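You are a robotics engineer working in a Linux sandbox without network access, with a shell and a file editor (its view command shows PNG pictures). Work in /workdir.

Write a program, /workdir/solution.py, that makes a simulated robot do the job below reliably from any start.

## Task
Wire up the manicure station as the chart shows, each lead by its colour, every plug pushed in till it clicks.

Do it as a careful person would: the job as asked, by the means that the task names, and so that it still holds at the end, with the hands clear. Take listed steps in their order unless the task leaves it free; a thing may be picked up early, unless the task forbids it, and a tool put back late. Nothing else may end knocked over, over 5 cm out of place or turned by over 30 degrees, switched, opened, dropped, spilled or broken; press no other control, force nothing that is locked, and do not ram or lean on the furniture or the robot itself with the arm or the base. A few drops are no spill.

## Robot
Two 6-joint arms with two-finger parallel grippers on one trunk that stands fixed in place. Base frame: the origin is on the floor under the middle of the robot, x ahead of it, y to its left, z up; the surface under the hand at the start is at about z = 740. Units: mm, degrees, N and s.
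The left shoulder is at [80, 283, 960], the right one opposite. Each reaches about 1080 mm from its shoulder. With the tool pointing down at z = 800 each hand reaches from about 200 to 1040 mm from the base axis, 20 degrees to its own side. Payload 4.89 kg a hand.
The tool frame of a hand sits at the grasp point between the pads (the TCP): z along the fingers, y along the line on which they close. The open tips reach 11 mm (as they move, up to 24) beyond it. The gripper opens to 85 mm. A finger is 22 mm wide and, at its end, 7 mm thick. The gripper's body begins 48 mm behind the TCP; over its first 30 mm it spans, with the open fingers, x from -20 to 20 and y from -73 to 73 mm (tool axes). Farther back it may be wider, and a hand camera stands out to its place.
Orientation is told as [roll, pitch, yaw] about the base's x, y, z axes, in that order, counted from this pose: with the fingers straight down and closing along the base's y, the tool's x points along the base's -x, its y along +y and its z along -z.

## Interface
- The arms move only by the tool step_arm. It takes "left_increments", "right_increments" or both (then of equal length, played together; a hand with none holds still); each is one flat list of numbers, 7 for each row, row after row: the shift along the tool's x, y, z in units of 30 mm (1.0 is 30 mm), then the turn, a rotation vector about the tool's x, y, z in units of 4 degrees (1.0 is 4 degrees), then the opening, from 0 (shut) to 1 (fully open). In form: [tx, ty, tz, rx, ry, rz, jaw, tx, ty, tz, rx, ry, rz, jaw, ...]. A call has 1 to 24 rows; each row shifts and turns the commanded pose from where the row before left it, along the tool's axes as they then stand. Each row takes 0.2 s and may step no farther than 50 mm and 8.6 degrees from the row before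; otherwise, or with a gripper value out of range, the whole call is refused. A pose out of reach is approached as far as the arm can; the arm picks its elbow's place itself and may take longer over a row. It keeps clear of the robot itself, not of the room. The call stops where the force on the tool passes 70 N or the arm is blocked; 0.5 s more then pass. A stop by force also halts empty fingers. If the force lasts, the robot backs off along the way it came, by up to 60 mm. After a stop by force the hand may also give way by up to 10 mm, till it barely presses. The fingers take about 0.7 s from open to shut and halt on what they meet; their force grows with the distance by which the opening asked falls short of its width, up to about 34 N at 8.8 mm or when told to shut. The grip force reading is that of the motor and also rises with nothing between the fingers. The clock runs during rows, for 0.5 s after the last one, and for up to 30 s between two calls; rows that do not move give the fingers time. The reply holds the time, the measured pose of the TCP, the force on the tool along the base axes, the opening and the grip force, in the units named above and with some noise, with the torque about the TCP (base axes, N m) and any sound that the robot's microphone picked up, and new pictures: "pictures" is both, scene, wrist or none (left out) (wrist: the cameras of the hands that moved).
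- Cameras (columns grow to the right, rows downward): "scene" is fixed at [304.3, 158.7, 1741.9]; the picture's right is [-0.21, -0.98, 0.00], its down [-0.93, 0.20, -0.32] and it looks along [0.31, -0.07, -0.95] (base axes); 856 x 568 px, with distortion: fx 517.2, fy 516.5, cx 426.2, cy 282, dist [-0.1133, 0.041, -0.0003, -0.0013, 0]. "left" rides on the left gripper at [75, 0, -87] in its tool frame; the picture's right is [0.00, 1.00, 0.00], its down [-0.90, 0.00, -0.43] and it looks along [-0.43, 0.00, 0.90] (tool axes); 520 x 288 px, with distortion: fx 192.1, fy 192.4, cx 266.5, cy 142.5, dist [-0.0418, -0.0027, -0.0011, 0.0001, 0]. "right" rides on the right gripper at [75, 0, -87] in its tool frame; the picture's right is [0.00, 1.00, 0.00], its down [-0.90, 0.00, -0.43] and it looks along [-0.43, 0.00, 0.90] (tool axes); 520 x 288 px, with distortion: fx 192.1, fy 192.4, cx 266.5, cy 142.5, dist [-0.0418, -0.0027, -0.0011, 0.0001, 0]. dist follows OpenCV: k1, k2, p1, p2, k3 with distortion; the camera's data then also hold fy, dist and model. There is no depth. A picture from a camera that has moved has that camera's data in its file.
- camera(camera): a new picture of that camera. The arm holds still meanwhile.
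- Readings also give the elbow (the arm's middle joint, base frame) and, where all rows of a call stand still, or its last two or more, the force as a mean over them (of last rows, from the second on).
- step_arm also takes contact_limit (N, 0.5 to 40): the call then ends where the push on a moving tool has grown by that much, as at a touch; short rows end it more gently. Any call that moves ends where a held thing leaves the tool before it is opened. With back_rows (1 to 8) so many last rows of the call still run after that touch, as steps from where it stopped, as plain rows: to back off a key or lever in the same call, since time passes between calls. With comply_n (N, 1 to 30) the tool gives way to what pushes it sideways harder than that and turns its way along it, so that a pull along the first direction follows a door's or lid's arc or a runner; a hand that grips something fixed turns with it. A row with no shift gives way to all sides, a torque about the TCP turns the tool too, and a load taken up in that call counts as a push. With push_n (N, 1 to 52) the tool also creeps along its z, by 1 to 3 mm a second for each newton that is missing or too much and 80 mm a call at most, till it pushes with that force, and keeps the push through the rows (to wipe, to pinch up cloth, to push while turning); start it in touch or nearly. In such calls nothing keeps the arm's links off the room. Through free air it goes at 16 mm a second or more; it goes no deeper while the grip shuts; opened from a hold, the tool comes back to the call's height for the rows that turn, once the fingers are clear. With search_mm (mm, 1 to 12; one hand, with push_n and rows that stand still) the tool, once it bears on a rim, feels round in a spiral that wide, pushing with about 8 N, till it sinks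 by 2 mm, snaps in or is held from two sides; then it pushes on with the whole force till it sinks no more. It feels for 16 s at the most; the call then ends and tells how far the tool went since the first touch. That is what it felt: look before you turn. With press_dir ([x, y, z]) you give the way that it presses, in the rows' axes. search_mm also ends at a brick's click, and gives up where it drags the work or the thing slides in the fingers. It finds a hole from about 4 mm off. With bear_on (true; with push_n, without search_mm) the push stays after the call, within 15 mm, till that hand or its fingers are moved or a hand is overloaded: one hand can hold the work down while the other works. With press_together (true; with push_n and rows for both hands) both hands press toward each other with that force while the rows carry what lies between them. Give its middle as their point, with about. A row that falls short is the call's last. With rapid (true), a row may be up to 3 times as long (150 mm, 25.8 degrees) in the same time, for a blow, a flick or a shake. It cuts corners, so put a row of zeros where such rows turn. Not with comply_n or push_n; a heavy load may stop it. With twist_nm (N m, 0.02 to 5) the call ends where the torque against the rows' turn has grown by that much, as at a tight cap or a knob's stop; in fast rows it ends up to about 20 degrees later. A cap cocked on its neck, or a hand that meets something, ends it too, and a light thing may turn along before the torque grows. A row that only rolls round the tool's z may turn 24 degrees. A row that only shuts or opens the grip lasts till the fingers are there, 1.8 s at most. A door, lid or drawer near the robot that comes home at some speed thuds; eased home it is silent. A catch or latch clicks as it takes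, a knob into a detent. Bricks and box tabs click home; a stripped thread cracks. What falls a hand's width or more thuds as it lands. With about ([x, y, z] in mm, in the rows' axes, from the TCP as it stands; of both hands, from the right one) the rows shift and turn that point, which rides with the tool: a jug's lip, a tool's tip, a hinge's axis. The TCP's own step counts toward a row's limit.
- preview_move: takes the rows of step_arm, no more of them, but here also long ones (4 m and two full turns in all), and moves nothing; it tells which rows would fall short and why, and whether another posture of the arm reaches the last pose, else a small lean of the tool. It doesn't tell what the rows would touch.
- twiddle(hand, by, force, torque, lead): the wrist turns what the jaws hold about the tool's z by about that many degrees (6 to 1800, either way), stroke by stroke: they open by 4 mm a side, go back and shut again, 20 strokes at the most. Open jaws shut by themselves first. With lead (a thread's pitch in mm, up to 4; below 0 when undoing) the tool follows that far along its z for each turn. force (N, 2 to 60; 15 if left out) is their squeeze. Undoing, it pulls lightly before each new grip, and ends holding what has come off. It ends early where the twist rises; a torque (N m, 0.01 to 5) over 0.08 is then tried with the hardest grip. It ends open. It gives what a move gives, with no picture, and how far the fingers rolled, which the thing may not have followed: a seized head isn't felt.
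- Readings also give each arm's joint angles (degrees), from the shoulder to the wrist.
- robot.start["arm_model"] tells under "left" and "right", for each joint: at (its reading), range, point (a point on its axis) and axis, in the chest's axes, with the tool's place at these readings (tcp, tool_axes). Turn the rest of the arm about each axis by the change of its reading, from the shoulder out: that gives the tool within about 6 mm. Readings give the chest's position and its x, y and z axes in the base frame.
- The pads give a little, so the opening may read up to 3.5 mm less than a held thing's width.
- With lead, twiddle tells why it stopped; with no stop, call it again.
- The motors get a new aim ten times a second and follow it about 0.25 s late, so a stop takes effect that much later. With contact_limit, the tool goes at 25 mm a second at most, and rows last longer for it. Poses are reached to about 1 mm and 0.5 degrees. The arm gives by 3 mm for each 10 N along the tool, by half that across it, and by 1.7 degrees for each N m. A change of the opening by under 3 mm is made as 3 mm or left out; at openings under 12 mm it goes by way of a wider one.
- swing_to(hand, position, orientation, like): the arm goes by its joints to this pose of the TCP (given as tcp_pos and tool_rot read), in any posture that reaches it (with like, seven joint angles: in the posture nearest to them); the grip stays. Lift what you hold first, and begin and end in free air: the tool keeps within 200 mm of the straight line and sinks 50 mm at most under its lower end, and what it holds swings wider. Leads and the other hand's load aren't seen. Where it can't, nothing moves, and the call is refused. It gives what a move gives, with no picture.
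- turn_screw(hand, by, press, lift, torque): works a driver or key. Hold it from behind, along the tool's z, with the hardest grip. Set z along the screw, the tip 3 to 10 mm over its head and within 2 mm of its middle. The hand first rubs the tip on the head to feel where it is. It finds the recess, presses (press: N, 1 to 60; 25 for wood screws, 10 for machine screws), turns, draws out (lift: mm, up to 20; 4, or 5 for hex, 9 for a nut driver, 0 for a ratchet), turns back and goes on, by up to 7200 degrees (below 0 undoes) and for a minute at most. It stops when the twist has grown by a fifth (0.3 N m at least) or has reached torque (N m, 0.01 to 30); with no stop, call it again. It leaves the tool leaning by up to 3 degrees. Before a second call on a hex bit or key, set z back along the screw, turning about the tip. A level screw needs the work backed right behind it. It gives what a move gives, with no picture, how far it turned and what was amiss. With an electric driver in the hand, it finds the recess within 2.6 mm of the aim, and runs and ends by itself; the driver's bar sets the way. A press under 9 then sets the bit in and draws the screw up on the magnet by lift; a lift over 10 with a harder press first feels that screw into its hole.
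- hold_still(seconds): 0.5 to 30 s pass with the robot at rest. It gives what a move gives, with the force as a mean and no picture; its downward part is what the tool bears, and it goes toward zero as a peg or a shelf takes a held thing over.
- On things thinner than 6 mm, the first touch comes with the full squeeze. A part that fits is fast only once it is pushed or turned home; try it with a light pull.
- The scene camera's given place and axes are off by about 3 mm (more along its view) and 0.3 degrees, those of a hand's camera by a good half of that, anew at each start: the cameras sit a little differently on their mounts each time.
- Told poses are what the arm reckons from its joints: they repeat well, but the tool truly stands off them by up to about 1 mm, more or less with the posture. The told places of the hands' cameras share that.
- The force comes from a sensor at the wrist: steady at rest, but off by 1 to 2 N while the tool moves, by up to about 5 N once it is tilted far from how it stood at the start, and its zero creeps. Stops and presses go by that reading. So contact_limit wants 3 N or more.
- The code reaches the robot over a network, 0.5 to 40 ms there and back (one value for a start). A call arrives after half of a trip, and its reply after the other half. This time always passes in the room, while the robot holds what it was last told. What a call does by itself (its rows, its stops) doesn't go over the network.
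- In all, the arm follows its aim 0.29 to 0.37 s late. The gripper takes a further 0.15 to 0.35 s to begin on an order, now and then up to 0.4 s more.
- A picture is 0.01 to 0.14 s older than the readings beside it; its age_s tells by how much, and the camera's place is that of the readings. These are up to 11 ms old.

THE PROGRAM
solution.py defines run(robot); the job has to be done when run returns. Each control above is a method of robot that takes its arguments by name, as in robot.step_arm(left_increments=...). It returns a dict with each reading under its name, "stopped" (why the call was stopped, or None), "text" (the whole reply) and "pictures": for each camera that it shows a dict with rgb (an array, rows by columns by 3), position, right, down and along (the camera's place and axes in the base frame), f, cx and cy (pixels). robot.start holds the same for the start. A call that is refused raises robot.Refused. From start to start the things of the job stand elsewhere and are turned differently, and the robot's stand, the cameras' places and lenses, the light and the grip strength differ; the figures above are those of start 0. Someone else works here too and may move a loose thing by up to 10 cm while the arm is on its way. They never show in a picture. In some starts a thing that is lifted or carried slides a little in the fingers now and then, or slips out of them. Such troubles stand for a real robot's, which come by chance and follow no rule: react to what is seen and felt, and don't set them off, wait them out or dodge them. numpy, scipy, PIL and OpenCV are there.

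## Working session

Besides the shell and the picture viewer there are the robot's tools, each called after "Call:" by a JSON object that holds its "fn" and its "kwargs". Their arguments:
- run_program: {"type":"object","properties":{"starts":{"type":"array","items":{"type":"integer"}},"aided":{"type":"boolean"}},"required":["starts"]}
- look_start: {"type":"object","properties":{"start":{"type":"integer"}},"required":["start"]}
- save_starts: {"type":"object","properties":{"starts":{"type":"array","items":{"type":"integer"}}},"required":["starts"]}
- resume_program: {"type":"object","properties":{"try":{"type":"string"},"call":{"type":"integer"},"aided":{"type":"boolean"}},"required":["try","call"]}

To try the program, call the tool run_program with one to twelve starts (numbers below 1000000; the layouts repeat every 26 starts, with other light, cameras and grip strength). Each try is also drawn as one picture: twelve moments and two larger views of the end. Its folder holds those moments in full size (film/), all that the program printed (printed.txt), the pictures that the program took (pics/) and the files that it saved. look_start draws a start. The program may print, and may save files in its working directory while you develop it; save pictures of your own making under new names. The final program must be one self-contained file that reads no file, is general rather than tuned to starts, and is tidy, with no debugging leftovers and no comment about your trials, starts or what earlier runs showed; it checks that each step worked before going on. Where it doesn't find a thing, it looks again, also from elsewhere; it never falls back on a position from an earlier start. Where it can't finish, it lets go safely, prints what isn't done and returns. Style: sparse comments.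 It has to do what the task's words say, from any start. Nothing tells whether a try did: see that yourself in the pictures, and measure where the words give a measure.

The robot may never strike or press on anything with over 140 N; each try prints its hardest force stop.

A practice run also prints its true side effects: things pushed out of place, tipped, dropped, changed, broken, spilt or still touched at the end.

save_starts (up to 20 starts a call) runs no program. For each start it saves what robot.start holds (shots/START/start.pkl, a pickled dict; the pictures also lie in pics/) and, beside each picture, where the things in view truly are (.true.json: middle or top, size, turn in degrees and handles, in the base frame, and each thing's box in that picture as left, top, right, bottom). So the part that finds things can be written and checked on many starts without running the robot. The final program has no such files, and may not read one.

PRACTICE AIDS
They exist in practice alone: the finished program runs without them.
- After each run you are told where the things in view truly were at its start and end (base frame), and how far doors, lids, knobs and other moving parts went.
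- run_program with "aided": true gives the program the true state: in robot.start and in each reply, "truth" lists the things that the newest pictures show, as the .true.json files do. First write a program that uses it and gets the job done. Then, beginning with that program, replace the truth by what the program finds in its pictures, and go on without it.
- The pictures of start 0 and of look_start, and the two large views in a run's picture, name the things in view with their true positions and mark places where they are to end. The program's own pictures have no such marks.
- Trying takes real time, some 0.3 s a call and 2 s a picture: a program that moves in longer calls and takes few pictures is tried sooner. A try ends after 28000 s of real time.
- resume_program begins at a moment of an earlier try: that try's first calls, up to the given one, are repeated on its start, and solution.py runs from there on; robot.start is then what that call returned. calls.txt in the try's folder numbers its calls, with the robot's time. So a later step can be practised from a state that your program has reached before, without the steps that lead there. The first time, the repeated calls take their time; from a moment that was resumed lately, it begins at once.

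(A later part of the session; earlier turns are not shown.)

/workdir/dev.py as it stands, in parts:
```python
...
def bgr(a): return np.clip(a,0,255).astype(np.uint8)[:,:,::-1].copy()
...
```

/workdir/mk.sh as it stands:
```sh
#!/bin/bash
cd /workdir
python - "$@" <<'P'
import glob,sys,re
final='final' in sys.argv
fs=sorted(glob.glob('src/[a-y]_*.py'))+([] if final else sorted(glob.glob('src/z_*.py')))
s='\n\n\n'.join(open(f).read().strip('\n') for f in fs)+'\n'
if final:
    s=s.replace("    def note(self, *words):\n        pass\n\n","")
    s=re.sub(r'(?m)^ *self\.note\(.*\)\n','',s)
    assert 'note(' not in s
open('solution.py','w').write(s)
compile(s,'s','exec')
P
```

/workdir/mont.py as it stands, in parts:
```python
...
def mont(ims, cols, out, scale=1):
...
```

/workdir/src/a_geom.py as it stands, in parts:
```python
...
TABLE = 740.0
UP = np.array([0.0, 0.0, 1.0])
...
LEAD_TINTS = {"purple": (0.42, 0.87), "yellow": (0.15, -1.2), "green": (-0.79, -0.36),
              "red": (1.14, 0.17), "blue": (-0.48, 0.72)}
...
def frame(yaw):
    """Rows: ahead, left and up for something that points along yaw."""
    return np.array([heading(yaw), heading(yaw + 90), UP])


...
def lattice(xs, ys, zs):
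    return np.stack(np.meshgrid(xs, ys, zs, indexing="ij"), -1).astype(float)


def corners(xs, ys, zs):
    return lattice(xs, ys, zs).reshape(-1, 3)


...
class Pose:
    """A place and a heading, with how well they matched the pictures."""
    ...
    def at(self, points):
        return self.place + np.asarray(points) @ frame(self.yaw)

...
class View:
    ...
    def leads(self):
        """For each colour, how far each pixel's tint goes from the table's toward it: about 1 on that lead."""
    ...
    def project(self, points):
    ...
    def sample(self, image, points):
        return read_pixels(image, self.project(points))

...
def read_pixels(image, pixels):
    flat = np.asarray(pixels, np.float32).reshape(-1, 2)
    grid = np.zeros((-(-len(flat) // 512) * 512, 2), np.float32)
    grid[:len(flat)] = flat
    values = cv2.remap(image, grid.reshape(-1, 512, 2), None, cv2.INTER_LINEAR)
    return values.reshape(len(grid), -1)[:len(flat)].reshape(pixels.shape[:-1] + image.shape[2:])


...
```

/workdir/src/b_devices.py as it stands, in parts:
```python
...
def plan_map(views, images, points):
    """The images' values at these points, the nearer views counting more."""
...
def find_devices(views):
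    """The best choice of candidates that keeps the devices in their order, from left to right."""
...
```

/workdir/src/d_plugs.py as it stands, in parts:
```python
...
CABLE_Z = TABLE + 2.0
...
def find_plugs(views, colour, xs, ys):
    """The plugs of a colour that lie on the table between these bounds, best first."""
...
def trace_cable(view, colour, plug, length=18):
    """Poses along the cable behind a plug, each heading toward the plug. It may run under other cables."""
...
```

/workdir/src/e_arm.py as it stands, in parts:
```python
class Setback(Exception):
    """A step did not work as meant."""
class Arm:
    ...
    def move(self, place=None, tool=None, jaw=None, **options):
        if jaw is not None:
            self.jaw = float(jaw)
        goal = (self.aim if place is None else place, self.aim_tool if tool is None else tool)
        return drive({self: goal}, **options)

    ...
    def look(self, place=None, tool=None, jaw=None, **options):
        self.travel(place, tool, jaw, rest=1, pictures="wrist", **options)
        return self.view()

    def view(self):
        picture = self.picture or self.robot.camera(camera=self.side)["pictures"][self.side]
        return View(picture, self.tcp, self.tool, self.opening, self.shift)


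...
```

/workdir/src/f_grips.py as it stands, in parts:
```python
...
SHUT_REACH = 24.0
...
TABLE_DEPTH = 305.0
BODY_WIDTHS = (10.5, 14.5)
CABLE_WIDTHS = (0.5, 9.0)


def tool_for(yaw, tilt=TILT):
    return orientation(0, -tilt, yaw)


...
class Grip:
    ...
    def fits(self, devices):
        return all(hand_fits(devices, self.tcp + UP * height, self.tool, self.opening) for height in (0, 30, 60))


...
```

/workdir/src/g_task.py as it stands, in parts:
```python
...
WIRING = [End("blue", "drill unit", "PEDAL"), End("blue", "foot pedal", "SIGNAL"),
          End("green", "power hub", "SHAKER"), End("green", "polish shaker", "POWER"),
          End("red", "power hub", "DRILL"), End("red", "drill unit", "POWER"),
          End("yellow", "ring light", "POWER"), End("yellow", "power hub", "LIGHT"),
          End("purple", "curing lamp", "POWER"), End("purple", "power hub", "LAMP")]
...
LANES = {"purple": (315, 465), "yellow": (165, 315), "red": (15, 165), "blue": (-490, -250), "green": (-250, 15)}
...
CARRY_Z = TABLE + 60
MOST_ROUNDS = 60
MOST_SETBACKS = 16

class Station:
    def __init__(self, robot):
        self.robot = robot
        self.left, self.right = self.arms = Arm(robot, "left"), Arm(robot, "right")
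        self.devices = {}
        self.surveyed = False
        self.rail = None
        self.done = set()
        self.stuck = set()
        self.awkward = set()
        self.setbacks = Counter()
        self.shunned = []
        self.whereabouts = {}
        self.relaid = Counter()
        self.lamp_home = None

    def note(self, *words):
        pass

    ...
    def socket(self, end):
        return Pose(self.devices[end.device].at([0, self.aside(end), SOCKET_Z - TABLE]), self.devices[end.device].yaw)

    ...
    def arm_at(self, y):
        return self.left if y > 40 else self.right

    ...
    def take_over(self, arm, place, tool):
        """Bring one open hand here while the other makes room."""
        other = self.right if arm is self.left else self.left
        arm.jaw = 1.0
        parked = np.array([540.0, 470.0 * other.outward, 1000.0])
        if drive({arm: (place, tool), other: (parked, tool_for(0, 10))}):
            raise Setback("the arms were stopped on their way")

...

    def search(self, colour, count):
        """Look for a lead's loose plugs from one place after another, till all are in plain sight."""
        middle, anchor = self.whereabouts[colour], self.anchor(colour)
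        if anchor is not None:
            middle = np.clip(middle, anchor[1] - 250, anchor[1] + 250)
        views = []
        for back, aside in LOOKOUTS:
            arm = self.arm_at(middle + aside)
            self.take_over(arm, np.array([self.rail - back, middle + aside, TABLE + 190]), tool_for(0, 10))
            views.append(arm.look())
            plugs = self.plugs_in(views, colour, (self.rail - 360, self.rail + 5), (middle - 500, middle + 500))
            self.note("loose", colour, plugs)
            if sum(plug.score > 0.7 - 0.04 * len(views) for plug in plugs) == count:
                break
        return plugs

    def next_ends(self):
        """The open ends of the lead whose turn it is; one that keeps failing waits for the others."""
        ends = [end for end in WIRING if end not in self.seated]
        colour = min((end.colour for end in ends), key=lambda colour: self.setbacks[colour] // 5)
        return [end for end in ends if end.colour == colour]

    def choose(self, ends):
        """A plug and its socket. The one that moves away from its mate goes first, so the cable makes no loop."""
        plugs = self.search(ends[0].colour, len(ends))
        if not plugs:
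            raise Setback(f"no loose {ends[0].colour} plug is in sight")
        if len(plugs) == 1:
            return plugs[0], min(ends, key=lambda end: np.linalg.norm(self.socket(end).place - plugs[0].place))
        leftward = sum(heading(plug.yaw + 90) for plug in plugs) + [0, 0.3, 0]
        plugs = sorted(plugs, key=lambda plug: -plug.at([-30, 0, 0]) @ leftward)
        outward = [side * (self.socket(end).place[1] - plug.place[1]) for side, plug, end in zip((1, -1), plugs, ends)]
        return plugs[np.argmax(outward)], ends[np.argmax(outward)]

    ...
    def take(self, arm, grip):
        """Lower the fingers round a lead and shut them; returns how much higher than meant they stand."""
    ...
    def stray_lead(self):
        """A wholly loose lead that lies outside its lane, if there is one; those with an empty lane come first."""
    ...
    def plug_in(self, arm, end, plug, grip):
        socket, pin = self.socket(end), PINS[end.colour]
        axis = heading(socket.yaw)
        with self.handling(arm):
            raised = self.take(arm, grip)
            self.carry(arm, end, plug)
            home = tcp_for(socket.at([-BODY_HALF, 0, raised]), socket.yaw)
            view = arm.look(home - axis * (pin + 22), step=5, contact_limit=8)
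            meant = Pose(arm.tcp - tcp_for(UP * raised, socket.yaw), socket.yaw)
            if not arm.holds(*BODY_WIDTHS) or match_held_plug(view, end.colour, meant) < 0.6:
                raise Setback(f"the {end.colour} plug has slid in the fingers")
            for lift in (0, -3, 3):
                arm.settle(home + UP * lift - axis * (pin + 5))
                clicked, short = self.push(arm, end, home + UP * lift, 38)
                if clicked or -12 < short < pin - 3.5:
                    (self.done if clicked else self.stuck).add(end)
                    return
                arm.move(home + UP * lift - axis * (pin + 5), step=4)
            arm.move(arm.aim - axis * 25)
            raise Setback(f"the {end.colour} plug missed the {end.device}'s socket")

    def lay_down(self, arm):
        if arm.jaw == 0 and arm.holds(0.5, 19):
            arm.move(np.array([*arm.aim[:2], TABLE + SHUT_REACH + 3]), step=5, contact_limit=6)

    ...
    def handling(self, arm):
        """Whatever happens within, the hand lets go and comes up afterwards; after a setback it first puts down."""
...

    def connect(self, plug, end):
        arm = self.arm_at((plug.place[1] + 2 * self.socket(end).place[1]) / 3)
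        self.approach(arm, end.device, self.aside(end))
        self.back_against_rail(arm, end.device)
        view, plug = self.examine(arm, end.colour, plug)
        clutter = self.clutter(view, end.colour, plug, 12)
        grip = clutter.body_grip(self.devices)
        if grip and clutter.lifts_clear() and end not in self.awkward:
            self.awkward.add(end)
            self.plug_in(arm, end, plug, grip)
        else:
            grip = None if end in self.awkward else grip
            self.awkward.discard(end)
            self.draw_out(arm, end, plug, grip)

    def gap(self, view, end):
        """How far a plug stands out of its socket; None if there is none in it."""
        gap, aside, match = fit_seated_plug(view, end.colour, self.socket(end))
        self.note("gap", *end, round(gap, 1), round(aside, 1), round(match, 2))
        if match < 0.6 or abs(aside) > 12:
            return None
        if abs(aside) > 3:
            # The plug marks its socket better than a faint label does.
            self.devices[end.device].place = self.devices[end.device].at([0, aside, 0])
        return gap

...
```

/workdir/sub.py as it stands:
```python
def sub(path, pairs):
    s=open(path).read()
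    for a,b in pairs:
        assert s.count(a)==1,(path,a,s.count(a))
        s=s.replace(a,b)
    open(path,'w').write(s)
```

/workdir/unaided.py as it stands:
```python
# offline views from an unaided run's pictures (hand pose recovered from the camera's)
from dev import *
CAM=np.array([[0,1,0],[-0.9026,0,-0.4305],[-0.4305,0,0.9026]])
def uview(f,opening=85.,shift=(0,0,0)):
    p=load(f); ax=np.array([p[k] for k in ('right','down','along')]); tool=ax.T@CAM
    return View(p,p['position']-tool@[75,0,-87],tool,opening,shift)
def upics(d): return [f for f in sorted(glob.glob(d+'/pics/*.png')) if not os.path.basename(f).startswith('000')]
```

View /workdir/v/a.png

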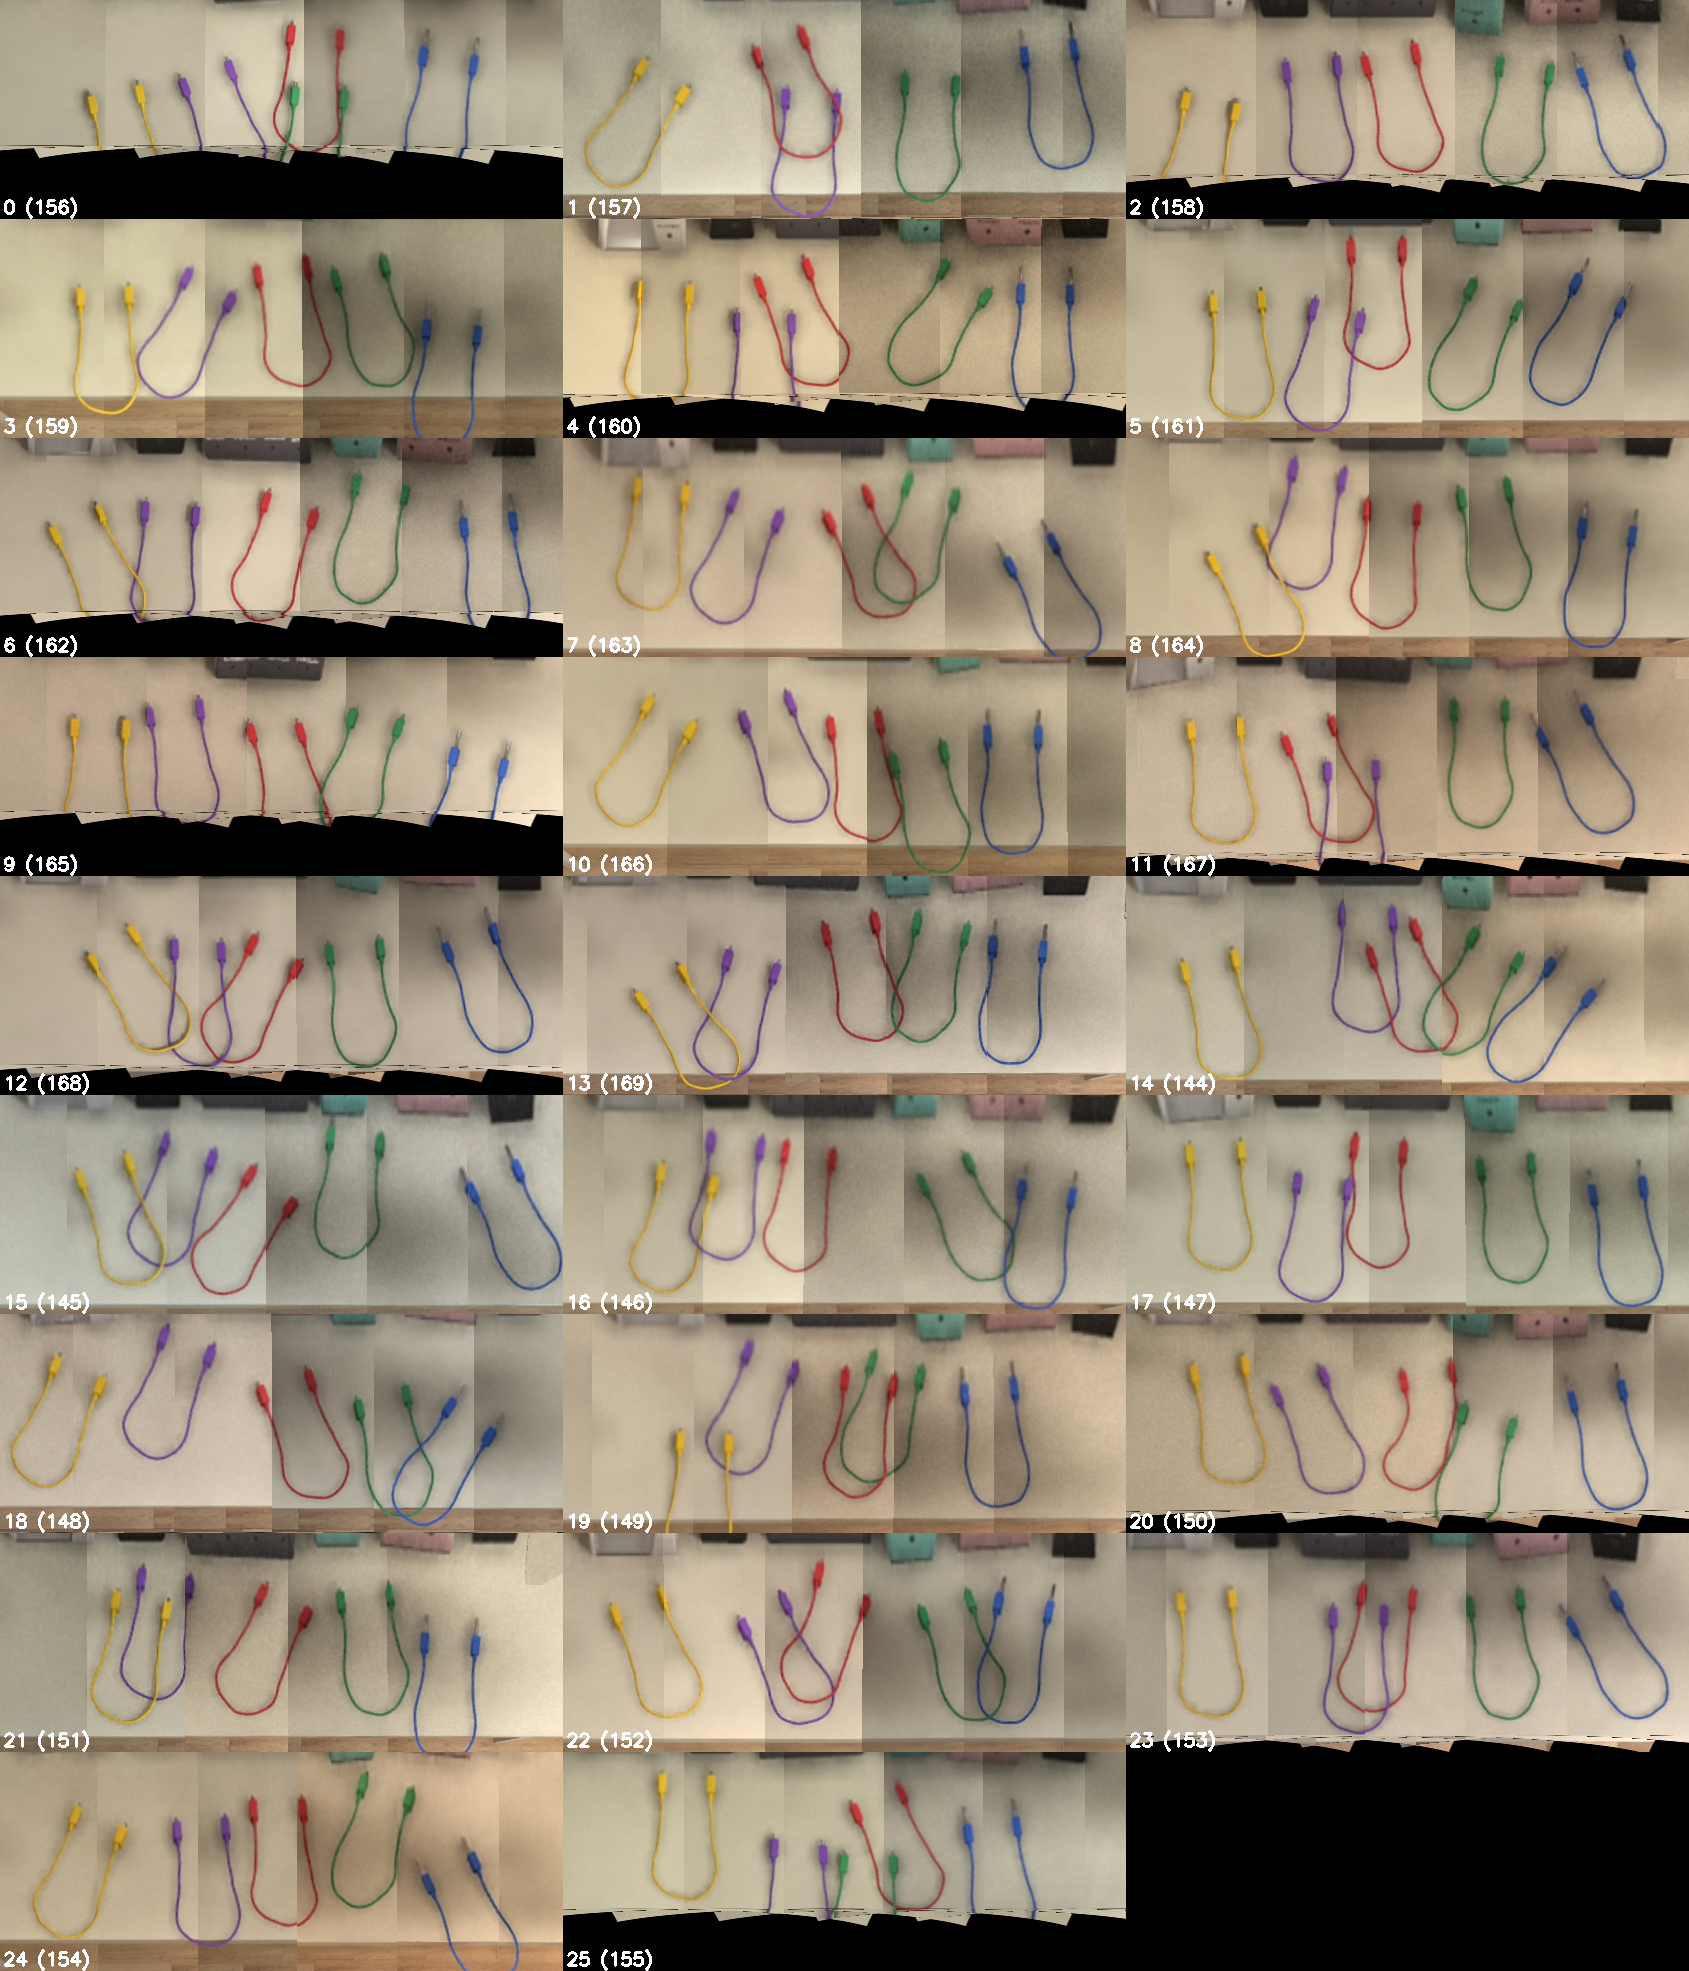

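```bash
cd /workdir && cat > disturb.py <<'EOF'
# how far each lead moves between successive two-hand looks, before any plug is seated
from unaided import *
from collections import defaultdict
from scipy.spatial import cKDTree
import sys
def masks(d,n):
    V=[uview(f'{d}/pics/{n}_{h}.png') for h in ('left','right')]
    x=V[0].tcp[0]+210
    plane=lattice(x+np.arange(-330,20,2),np.arange(-700,700,2),CABLE_Z)[:,:,0]
    out={}
    for c in LANES:
        m=plan_map(V,[v.leads[c] for v in V],plane)>0.45
        lab,_=ndimage.label(m,np.ones((3,3))); m&=(np.bincount(lab.ravel())>25)[lab]
        out[c]=plane[m][:,:2]
    return out
for d in sorted(sum([glob.glob('runs/'+p) for p in sys.argv[1:]],[]),key=lambda d:(int(re.search(r'start(\d+)',d)[1])%26,d)):
    s=int(re.search(r'start(\d+)',d)[1])
    ns=[os.path.basename(f)[:3] for f in upics(d)]
    pairs=[n for n in sorted(set(ns)) if ns.count(n)==2][3:]
    pairs=[n for n in pairs if abs(uview(f'{d}/pics/{n}_left.png').tcp[1]-uview(f'{d}/pics/{n}_right.png').tcp[1]-440)<10]
    M=[masks(d,pairs[0])]; txt=[]
    for a,b in zip(pairs,pairs[1:]):
        if int(b)-int(a)>40: break
        M.append(masks(d,b)); mv={}
        for c in LANES:
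            if len(M[-2][c])<30 or len(M[-1][c])<30: mv[c]=-1; continue
            mv[c]=np.percentile(cKDTree(M[-2][c]).query(M[-1][c])[0],90)
        txt.append('+'.join(f'{c[0]}{v:.0f}' for c,v in sorted(mv.items(),key=lambda kv:-kv[1]) if v>25 or v<0) or '-')
    print(s%26,d[5:],'  '.join(txt),flush=True)
EOF
python3 disturb.py '022_*' '023_*' '02[567]_*'
```

```text
0 022_start130 p312  y76  r186+g37  b59
0 026_start156 p315  y74  r233+g32  b66
1 022_start131 y62  p381  r80
1 025_start157 y65  p381  g66+r40
2 023_start132 y52  p295  r114  g117
2 026_start158 y93  p301  r109  g110
3 023_start133 p273  r124  b134
3 026_start159 p287  r114  b133
4 023_start134 p281  r173  g104
4 026_start160 p277  y37  r52  g209
5 023_start135 p322+g158  r193  b55
5 026_start161 p316+r143  r102  b67
6 023_start136 p244  y43  r141
6 026_start162 p240  y154  r136
7 023_start137 p245  y53+r40  r149+g29
7 026_start163 p258  y180  r153+g31
8 023_start138 p326  r90
8 026_start164 p301  r92
9 023_start139 p254  y29  r102
9 026_start165 p258  y32  r106+g30
10 023_start140 b140+r90  y58  p275+y150  r81
10 026_start166 b118  y110  p273  r85
11 023_start141 p379  -  r26
11 026_start167 p377  r32
12 023_start142 p296+y50  y93  y107  r118
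12 027_start168 p306+y29  y153  r123
13 023_start143 p298+y38  y74  r206+g47
13 027_start169 p296+y35  y86  g206+r187
14 025_start144 p420+r45  r180+g49  b88
15 025_start145 p319+y114  r223+y140  r115+y34  y127  r45
16 022_start120 p239  r73  g119+b37
16 025_start146 p296  y151+r73  g84
17 022_start121 p271  y41  r179
17 025_start147 p273  y44  r82
18 022_start122 b91  y88  p265+y43  r151  g92
18 025_start148 b90  y88  p271+y28  r141  g90
19 022_start123 p347+y73  -  y114+p50  y118+p93  r129  b132
19 025_start149 p335+y81  y127+p47  p55  r141  b130
20 022_start124 p290  r156
20 025_start150 p282+g65  r157
21 022_start125 p305+y33  y82  r140  g92
21 025_start151 p255+y57  y167  r131  g82
22 022_start126 p321+r33  y48  r169  g109+b39  b94
22 025_start152 p318+r38  y42  r96  g117+b41  b96
23 022_start127 p398  r139  b58  g106
23 025_start153 p404+g150  r134  g170  b55
24 022_start128 p315  y50  r124  g102
24 025_start154 y47  p305  r121  g100
25 022_start129 p380+g45  y196  r202+g65  b47
25 026_start155 p375+g75  y204  r192+g49  b78
```

```bash
cd /workdir && cp -r src src_v3 && cat sub.py && sed -n 1,16p src/a_geom.py && sed -n '/^def read_pixels/,/^def pad_/p' src/a_geom.py | head -12 && sed -n '/^def tip_reach/,/^@/p' src/a_geom.py && sed -n '/def stray_lead/,/def carry(/p' src/g_task.py && sed -n '/def work/,$p' src/g_task.py
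```

```text
def sub(path, pairs):
    s=open(path).read()
    for a,b in pairs:
        assert s.count(a)==1,(path,a,s.count(a))
        s=s.replace(a,b)
    open(path,'w').write(s)
"""Wire up the manicure station: five leads, ten plugs, each pushed in till it clicks."""
from collections import Counter, namedtuple
from contextlib import contextmanager
from dataclasses import dataclass, replace
from functools import cached_property

import cv2
import numpy as np
from scipy import ndimage, optimize
from scipy.spatial.transform import Rotation

TABLE = 740.0
UP = np.array([0.0, 0.0, 1.0])
FINGERS_DOWN = np.diag([-1.0, 1.0, -1.0])
FULL_OPENING = 85.0
PAD_HALF = 11.0
def read_pixels(image, pixels):
    flat = np.asarray(pixels, np.float32).reshape(-1, 2)
    grid = np.zeros((-(-len(flat) // 512) * 512, 2), np.float32)
    grid[:len(flat)] = flat
    values = cv2.remap(image, grid.reshape(-1, 512, 2), None, cv2.INTER_LINEAR)
    return values.reshape(len(grid), -1)[:len(flat)].reshape(pixels.shape[:-1] + image.shape[2:])


def finger_edges(view):
    """Points on the outline of the open pads, in the tool frame, with their edge's direction."""
    half = view.opening / 2
    edges = (((-11, half, -18), (-11, half, 6), 10),
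def tip_reach(opening):
    """How far the finger tips stand beyond the TCP."""
    return np.sqrt(57.0 ** 2 - (opening / 2 - 5) ** 2) - 32.6


@dataclass
    def stray_lead(self):
        """A wholly loose lead that lies outside its lane, if there is one; those with an empty lane come first."""
        hub = self.devices["power hub"].place[1]
        views = self.look_with_both(self.rail - 210, hub + 240, hub - 200)
        plane = lattice(self.rail + np.arange(-310, -10, 2), hub + np.arange(-680, 610, 2), CABLE_Z)[:, :, 0]
        spreads = {colour: plane[plan_map(views, [view.leads[colour] for view in views], plane) > 0.45, 1] - hub
                   for colour in LANES}
        strays = {}
        for colour, lane in LANES.items():
            right, left = np.percentile(spreads[colour] if len(spreads[colour]) > 50 else lane, (3, 97))
            self.whereabouts[colour] = hub + (left + right) / 2
            self.note("lane", colour, round(right), round(left), len(spreads[colour]))
            if self.anchor(colour) is None and self.relaid[colour] < 3 and not lane[0] < right < left < lane[1]:
                others = np.concatenate([spread for other, spread in spreads.items() if other != colour])
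                strays[colour] = np.sum(np.abs(others - np.mean(lane)) < 55) // 30
        return min(strays, key=strays.get, default=None)

    def middle_grip(self, view, colour, plugs):
        choices = []
        for plug in plugs:
            clutter = self.clutter(view, colour, fit_plug(view, colour, plug), 40)
            for grip, _, length, cost in clutter.cable_grips(self.devices):
                tried = sum(np.linalg.norm(place - grip.tcp) < 12 for place in self.shunned)
                if length > CABLE_LENGTH / 2 - 30:
                    choices.append((cost + abs(length - CABLE_LENGTH / 2 - 24) + 40 * tried, grip))
        if not choices:
            raise Setback(f"there is no room to take the {colour} lead")
        return min(choices, key=lambda choice: choice[0])[1]

    def relay(self, colour):
        """Lift a lead by its middle till it hangs free, and lay it in its lane with the plugs toward the devices."""
        self.relaid[colour] += 1
        plugs = self.search(colour, 2)
        if not plugs:
            raise Setback(f"no {colour} plug is in sight")
        between = np.mean([plug.place for plug in plugs], 0)
        middle = np.mean([plug.at([-110, 0, 0]) for plug in plugs], 0)
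        lane = self.devices["power hub"].place[1] + np.mean(LANES[colour])
        arm = self.arm_at((middle[1] + lane) / 2)
        self.take_over(arm, np.array([min(middle[0], self.rail - 150), middle[1], TABLE + 150]), tool_for(0, 0))
        grip = self.middle_grip(arm.look(), colour, plugs)
        self.note("relay", colour, grip.tcp, round(grip.yaw))
        self.shunned.append(grip.tcp)
        across = tool_for(np.copysign(90, grip.yaw), 0)
        ground = np.array([self.rail - 80, lane, TABLE + SHUT_REACH])
        between = np.array([min(between[0], self.rail - 100), between[1], ground[2]])
        with self.handling(arm):
            self.take(arm, grip)
            for share, height in ((0.25, 120), (1, 270)):
                arm.travel(grip.tcp + share * (between - grip.tcp) + UP * height, step=20)
            arm.travel(ground + [-20, 0, 270], across, step=20, rest=5)
            for back, height in ((0, 225), (50, 185), (110, 125), (160, 60), (200, 4)):
                arm.travel(ground + [-back, 0, height], step=12)

    def draw_out(self, arm, end, plug, body_grip):
        """Slide a crowded plug over the table to a bare place."""
        aside = (0, -90, 90)[self.setbacks[end.colour] % 3]
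        view = arm.look(np.array([self.rail - 200, plug.place[1] + aside, TABLE + 130]), tool_for(0, 0), jaw=1)
        clutter = self.clutter(view, end.colour, plug, 40)
        plan = plan_draw(clutter, body_grip, self.devices, self.anchor(end.colour), self.shunned)
        if plan is None:
            raise Setback(f"there is no room to take the {end.colour} lead")
        grip, release = plan
        self.note("draw", end.colour, plug, grip.tcp, round(grip.yaw), release.tcp, round(release.yaw), grip.opening)
        self.shunned.append(grip.tcp)
        with self.handling(arm):
            self.take(arm, grip)
            arm.move(arm.aim + UP * 5)
            if arm.move(release.tcp + UP * 5, release.tool, step=5, contact_limit=3.5):
                arm.move(arm.aim + (grip.tcp - arm.aim) * 8 / np.linalg.norm(grip.tcp - arm.aim))
                raise Setback(f"the {end.colour} lead is caught")
            self.lay_down(arm)

    def carry(self, arm, end, plug):
    def work(self):
        for _ in range(MOST_ROUNDS):
            subject = None
            try:
                if not self.surveyed:
                    self.survey()
                    self.square_devices()
                stuck = [end for end in WIRING if end in self.stuck and self.setbacks[end] < 5]
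                if len(self.done) == len(WIRING):
                    self.verify()
                    if self.stuck:
                        continue
                    if not self.lamp_home or self.behind_rail(LAMP) or self.setbacks[LAMP] > 1:
                        return
                    subject = LAMP
                    self.carry_lamp(self.lamp_home)
                elif stuck:
                    subject = stuck[0]
                    self.press_home(subject)
                elif len(self.seated) < len(WIRING):
                    ends = self.next_ends()
                    subject = ends[0].colour
                    if len(ends) == 2 and (stray := self.stray_lead()):
                        subject = None
                        self.relay(stray)
                        continue
                    plug, end = self.choose(ends)
                    self.note("job", plug, *end)
                    self.connect(plug, end)
                else:
                    return
            except (Setback, ValueError, cv2.error) as setback:
                print("Setback:", setback)
                self.note("SETBACK", setback)
                self.setbacks[subject] += 1
                if sum(self.setbacks.values()) >= MOST_SETBACKS:
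                    return


def run(robot):
    station = Station(robot)
    station.work()
    drive({arm: (np.array([540.0, 300.0 * arm.outward, 1000.0]), tool_for(0, 10)) for arm in station.arms})
    for end in WIRING:
        if end not in station.done:
            print(f"Not done: the {end.colour} lead to {end.label} on the {end.device}")
    if station.lamp_home and not station.behind_rail(LAMP):
        print("Not done: putting the curing lamp back behind the rail")
```

```bash
cd /workdir && cat >> src/f_grips.py <<'EOF'


def heap_grips(views, colour, plane):
    """Grips, each with a cost, wherever the pictures agree that a lead lies on the table; its plugs may be hidden."""
    seen = np.array([view.sample(view.clear, plane) > 0.9 for view in views])
    shown = {other: np.array([view.sample(view.leads[other] * view.clear, plane) > 0.4 for view in views])
             for other in LEAD_TINTS}
    own = (ndimage.maximum_filter(shown[colour], (1, 3, 3)) | ~seen).all(0) & (shown[colour].sum(0) > 1)
    foreign = np.any([cells for other, cells in shown.items() if other != colour], (0, 1))
    cables = foreign | shown[colour].any(0)
    spots = plane[own][::3]
    if not len(spots):
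        return

    def touched(cells, yaw, aheads, asides):
        points = spots[:, None] + corners(aheads, asides, 0) @ frame(yaw) - plane[0, 0]
        return read_pixels(cells.astype(np.float32), points[..., 1::-1] / 2).max(1) > 0.5

    along = np.arange(-12, 13, 2)
    for yaw in range(-90, 91, 15):
        through = touched(own, yaw, -9, (-2, 0, 2)) & touched(own, yaw, 9, (-2, 0, 2))
        for half in (10, 17, 24):
            free = through & ~touched(foreign, yaw, along, np.arange(-half, half + 1, 2))
            trodden = touched(cables, yaw, along, np.outer((-1, 1), half + np.arange(-2, 11, 2)).ravel())
            for spot, cost in zip(spots[free], half + 120 * trodden[free]):
                yield Grip(np.array([*spot[:2], TABLE + SHUT_REACH + 0.6]), yaw, 0, 2 * half, HEAP_WIDTHS), cost


def plan_tug(grips, middle, devices, anchor, shunned):
    """Take a lead far from a bare place and let it go just beyond, so that the rest of it trails there."""
    plans = []
    for grip, cost in grips:
        way = (middle - grip.tcp) * [1, 1, 0]
        distance = np.linalg.norm(way) + 1e-6
        release = replace(grip, tcp=grip.tcp + way * (1 + 50 / distance))
        if anchor is None or np.linalg.norm(release.tcp - anchor) < np.linalg.norm(grip.tcp - anchor) + 60:
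            tried = sum(np.linalg.norm(place - grip.tcp) < 20 for place in shunned)
            plans.append((cost - min(distance, 180) + 100 * tried, grip, release))
    return next(((grip, release) for _, grip, release in sorted(plans, key=lambda plan: plan[0])
                 if grip.fits(devices) and release.fits(devices)), None)


def lies_neatly(plugs):
    """Whether both plugs of a loose lead lie apart and point toward the devices."""
    return (len(plugs) == 2 and np.linalg.norm(plugs[0].place - plugs[1].place) > 30
            and all(abs(plug.yaw) < 70 for plug in plugs))
EOF
python3 - <<'EOF'
from sub import sub
sub('src/f_grips.py',[("CABLE_WIDTHS = (0.5, 9.0)\n","CABLE_WIDTHS = (0.5, 9.0)\nHEAP_WIDTHS = (0.5, 28.0)\n")])
sub('src/g_task.py',[
("MOST_ROUNDS = 60\nMOST_SETBACKS = 16","MOST_ROUNDS = 80\nMOST_SETBACKS = 24"),
("        self.relaid = Counter()\n","        self.relaid = Counter()\n        self.in_vain = Counter()\n"),
("""    def search(self, colour, count):
        \"\"\"Look for a lead's loose plugs from one place after another, till all are in plain sight.\"\"\"
        middle, anchor = self.whereabouts[colour], self.anchor(colour)
        if anchor is not None:
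            middle = np.clip(middle, anchor[1] - 250, anchor[1] + 250)
        views = []
""","""    def last_seen(self, colour):
        middle, anchor = self.whereabouts[colour], self.anchor(colour)
        return middle if anchor is None else np.clip(middle, anchor[1] - 250, anchor[1] + 250)

    def search(self, colour, count):
        \"\"\"Look for a lead's loose plugs from one place after another, till all are in plain sight.\"\"\"
        middle, views = self.last_seen(colour), []
"""),
("self.setbacks[colour] // 5","self.setbacks[colour] // 8"),
("""    def choose(self, ends):
        \"\"\"A plug and its socket. The one that moves away from its mate goes first, so the cable makes no loop.\"\"\"
        plugs = self.search(ends[0].colour, len(ends))
        if not plugs:
            raise Setback(f"no loose {ends[0].colour} plug is in sight")
""","""    def choose(self, plugs, ends):
        \"\"\"A plug and its socket. The one that moves away from its mate goes first, so the cable makes no loop.\"\"\"
"""),
("""        if not choices:
            raise Setback(f"there is no room to take the {colour} lead")
        return min(choices, key=lambda choice: choice[0])[1]

    def relay(self, colour):""","""        return min(choices, key=lambda choice: choice[0])[1] if choices else None

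    def lane(self, colour):
        return self.devices["power hub"].place[1] + np.mean(LANES[colour])

    def relay(self, colour, plugs):"""),
("""        plugs = self.search(colour, 2)
        if not plugs:
            raise Setback(f"no {colour} plug is in sight")
""",""),
("""        lane = self.devices["power hub"].place[1] + np.mean(LANES[colour])
        arm = self.arm_at((middle[1] + lane) / 2)
""","""        arm = self.arm_at((middle[1] + self.lane(colour)) / 2)
"""),
("""        self.note("relay", colour, grip.tcp, round(grip.yaw))
""","""        if grip is None:
            return self.tug(colour)
        self.note("relay", colour, grip.tcp, round(grip.yaw))
"""),
("np.array([self.rail - 80, lane, TABLE + SHUT_REACH])","np.array([self.rail - 80, self.lane(colour), TABLE + SHUT_REACH])"),
("""        if plan is None:
            raise Setback(f"there is no room to take the {end.colour} lead")
        grip, release = plan
        self.note("draw", end.colour, plug, grip.tcp, round(grip.yaw), release.tcp, round(release.yaw), grip.opening)
        self.shunned.append(grip.tcp)
        with self.handling(arm):
            self.take(arm, grip)
            arm.move(arm.aim + UP * 5)
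            if arm.move(release.tcp + UP * 5, release.tool, step=5, contact_limit=3.5):
                arm.move(arm.aim + (grip.tcp - arm.aim) * 8 / np.linalg.norm(grip.tcp - arm.aim))
                raise Setback(f"the {end.colour} lead is caught")
            self.lay_down(arm)
""","""        if plan is None:
            return self.tug(end.colour)
        self.in_vain[end.colour] += 1
        self.drag(arm, end.colour, *plan, 5)

    def tug(self, colour):
        \"\"\"Pull a lead that offers no better hold out into the open, by whatever part of it lies flat.\"\"\"
        self.in_vain[colour] = 0
        y, anchor, views = self.last_seen(colour), self.anchor(colour), []
        arm = self.arm_at(y)
        for back, aside in ((180, -80), (240, 0), (180, 80)):
            self.take_over(arm, np.array([self.rail - back, y + aside, TABLE + 170]), tool_for(0, 10))
            views.append(arm.look())
        plane = lattice(self.rail + np.arange(-TABLE_DEPTH, -10, 2), y + np.arange(-300, 301, 2), CABLE_Z)[:, :, 0]
        bare = np.array([self.rail - 150, np.clip(self.lane(colour), y - 80, y + 80) if anchor is None else anchor[1], 0])
        plan = plan_tug(heap_grips(views, colour, plane), bare, self.devices, anchor, self.shunned)
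        if plan is None:
            raise Setback(f"there is no room to take the {colour} lead")
        self.note("tug", colour)
        middle = (plan[0].tcp + plan[1].tcp) / 2
        arm = self.arm_at(middle[1])
        self.take_over(arm, np.array([min(plan[0].tcp[0], self.rail - 100), plan[0].tcp[1], TABLE + 150]), plan[0].tool)
        self.drag(arm, colour, *plan, 25)
        self.whereabouts[colour] = middle[1]

    def drag(self, arm, colour, grip, release, height):
        self.note("draw", colour, grip.tcp, round(grip.yaw), release.tcp, round(release.yaw), grip.opening)
        self.shunned.append(grip.tcp)
        with self.handling(arm):
            self.take(arm, grip)
            arm.move(arm.aim + UP * height)
            if arm.move(release.tcp + UP * height, release.tool, step=5, contact_limit=3.5):
                arm.move(arm.aim + (grip.tcp - arm.aim) * 8 / np.linalg.norm(grip.tcp - arm.aim))
                raise Setback(f"the {colour} lead is caught")
            self.lay_down(arm)
"""),
("""                    (self.done if clicked else self.stuck).add(end)
""","""                    (self.done if clicked else self.stuck).add(end)
                    self.in_vain[end.colour] = 0
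"""),
("""    def gap(self, view, end):""","""    def advance(self, colour, stray):
        \"\"\"One step with a lead: pull it free, lay it out afresh, or plug one of its ends in.\"\"\"
        ends = [end for end in WIRING if end.colour == colour and end not in self.seated]
        plugs = self.search(colour, len(ends)) if self.in_vain[colour] < 4 else []
        if not plugs:
            self.relaid[colour] += stray
            self.tug(colour)
        elif stray or (len(ends) == 2 and not lies_neatly(plugs) and self.relaid[colour] < 6):
            self.note("untidy" * (not stray), plugs)
            self.relay(colour, plugs)
        else:
            self.connect(*self.choose(plugs, ends))

    def gap(self, view, end):"""),
("""                    ends = self.next_ends()
                    subject = ends[0].colour
                    if len(ends) == 2 and (stray := self.stray_lead()):
                        subject = None
                        self.relay(stray)
                        continue
                    plug, end = self.choose(ends)
                    self.note("job", plug, *end)
                    self.connect(plug, end)
""","""                    subject = self.next_lead()
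                    stray = self.stray_lead() if self.anchor(subject) is None else None
                    subject = stray or subject
                    self.advance(subject, stray is not None)
"""),
("""    def next_ends(self):
        \"\"\"The open ends of the lead whose turn it is; one that keeps failing waits for the others.\"\"\"
        ends = [end for end in WIRING if end not in self.seated]
        colour = min((end.colour for end in ends), key=lambda colour: self.setbacks[colour] // 8)
        return [end for end in ends if end.colour == colour]
""","""    def next_lead(self):
        \"\"\"The lead whose turn it is; one that keeps failing waits for the others.\"\"\"
        colours = [end.colour for end in WIRING if end not in self.seated]
        return min(colours, key=lambda colour: self.setbacks[colour] // 8)
"""),
("""                self.setbacks[subject] += 1
""","""                self.setbacks[subject] += 1
                self.in_vain[subject] += 2
"""),
("""    def connect(self, plug, end):
""","""    def connect(self, plug, end):
        self.note("job", plug, *end)
"""),
])
EOF
./mk.sh && cat > t20.py <<'EOF'
from unaided import *
import time
ims=[]
for d,names,colour,rail,hub in (('026_start163',['270_left','273_left','270_right'],'red',900,40),('027_start169',['205_right','207_right','213_right'],'green',850,-12)):
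    V=[uview(f'runs/{d}/pics/{n}.png') for n in names]
    S=[uview(f) for f in upics('runs/'+d)[:6]]; D=find_devices(S)
    for p in D.values(): p.place[0]=rail; p.yaw=0
    y=V[1].tcp[1]
    plane=lattice(rail+np.arange(-TABLE_DEPTH,-10,2),y+np.arange(-300,301,2),CABLE_Z)[:,:,0]
    t=time.time(); G=list(heap_grips(V,colour,plane)); lane=hub+np.mean(LANES[colour])
    plan=plan_tug(G,np.array([rail-150,np.clip(lane,y-80,y+80),0]),D,None,[]); print(len(G),plan,time.time()-t)
    P=find_plugs([V[1]],colour,(rail-360,rail+5),(y-500,y+500)); print(P,lies_neatly(P))
    im=bgr(V[1].rgb); im=cv2.resize(im,None,fx=2,fy=2)
    def px(p): return tuple((V[1].project(p)*2+0.5).round().astype(int))
    for g,c in G:
        if c<100: cv2.circle(im,px([*g.tcp[:2],CABLE_Z]),1,(255,255,255),-1)
    g,r=plan; p=Pose(np.array([*g.tcp[:2],CABLE_Z]),g.yaw)
    for s in (-1,1): cv2.line(im,px(p.at([-11,s*g.opening/2,0])),px(p.at([11,s*g.opening/2,0])),(0,255,255),2)
    cv2.arrowedLine(im,px(p.place),px([*r.tcp[:2],CABLE_Z]),(255,0,0),1)
    for q in P:
        for a in trace_cable(V[1],colour,q,40): cv2.circle(im,px(a.place),2,(0,0,0),-1)
    ims.append(im[::-1,::-1].copy())
mont(ims,1,'v/a.png',1)
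EOF
python3 t20.py
```

```text
1092 (Grip(tcp=array([617. , 124.2, 764.6]), yaw=-75, tilt=0, opening=20, widths=(0.5, 28.0)), Grip(tcp=array([800. , 132.2, 764.6]), yaw=-75, tilt=0, opening=20, widths=(0.5, 28.0))) 0.12408328056335449
[<813.1,166.8 24.4 s0.84>, <780.3,156.0 -175.3 s0.81>] False
2496 (Grip(tcp=array([791. , -83.9, 764.6]), yaw=-90, tilt=0, opening=20, widths=(0.5, 28.0)), Grip(tcp=array([ 655.3, -151.9,  764.6]), yaw=-90, tilt=0, opening=20, widths=(0.5, 28.0))) 0.14322829246520996
[<776.5,-176.5 -77.8 s0.73>, <767.7,-158.7 -101.0 s0.70>, <870.8,-53.4 44.4 s0.57>] False
```

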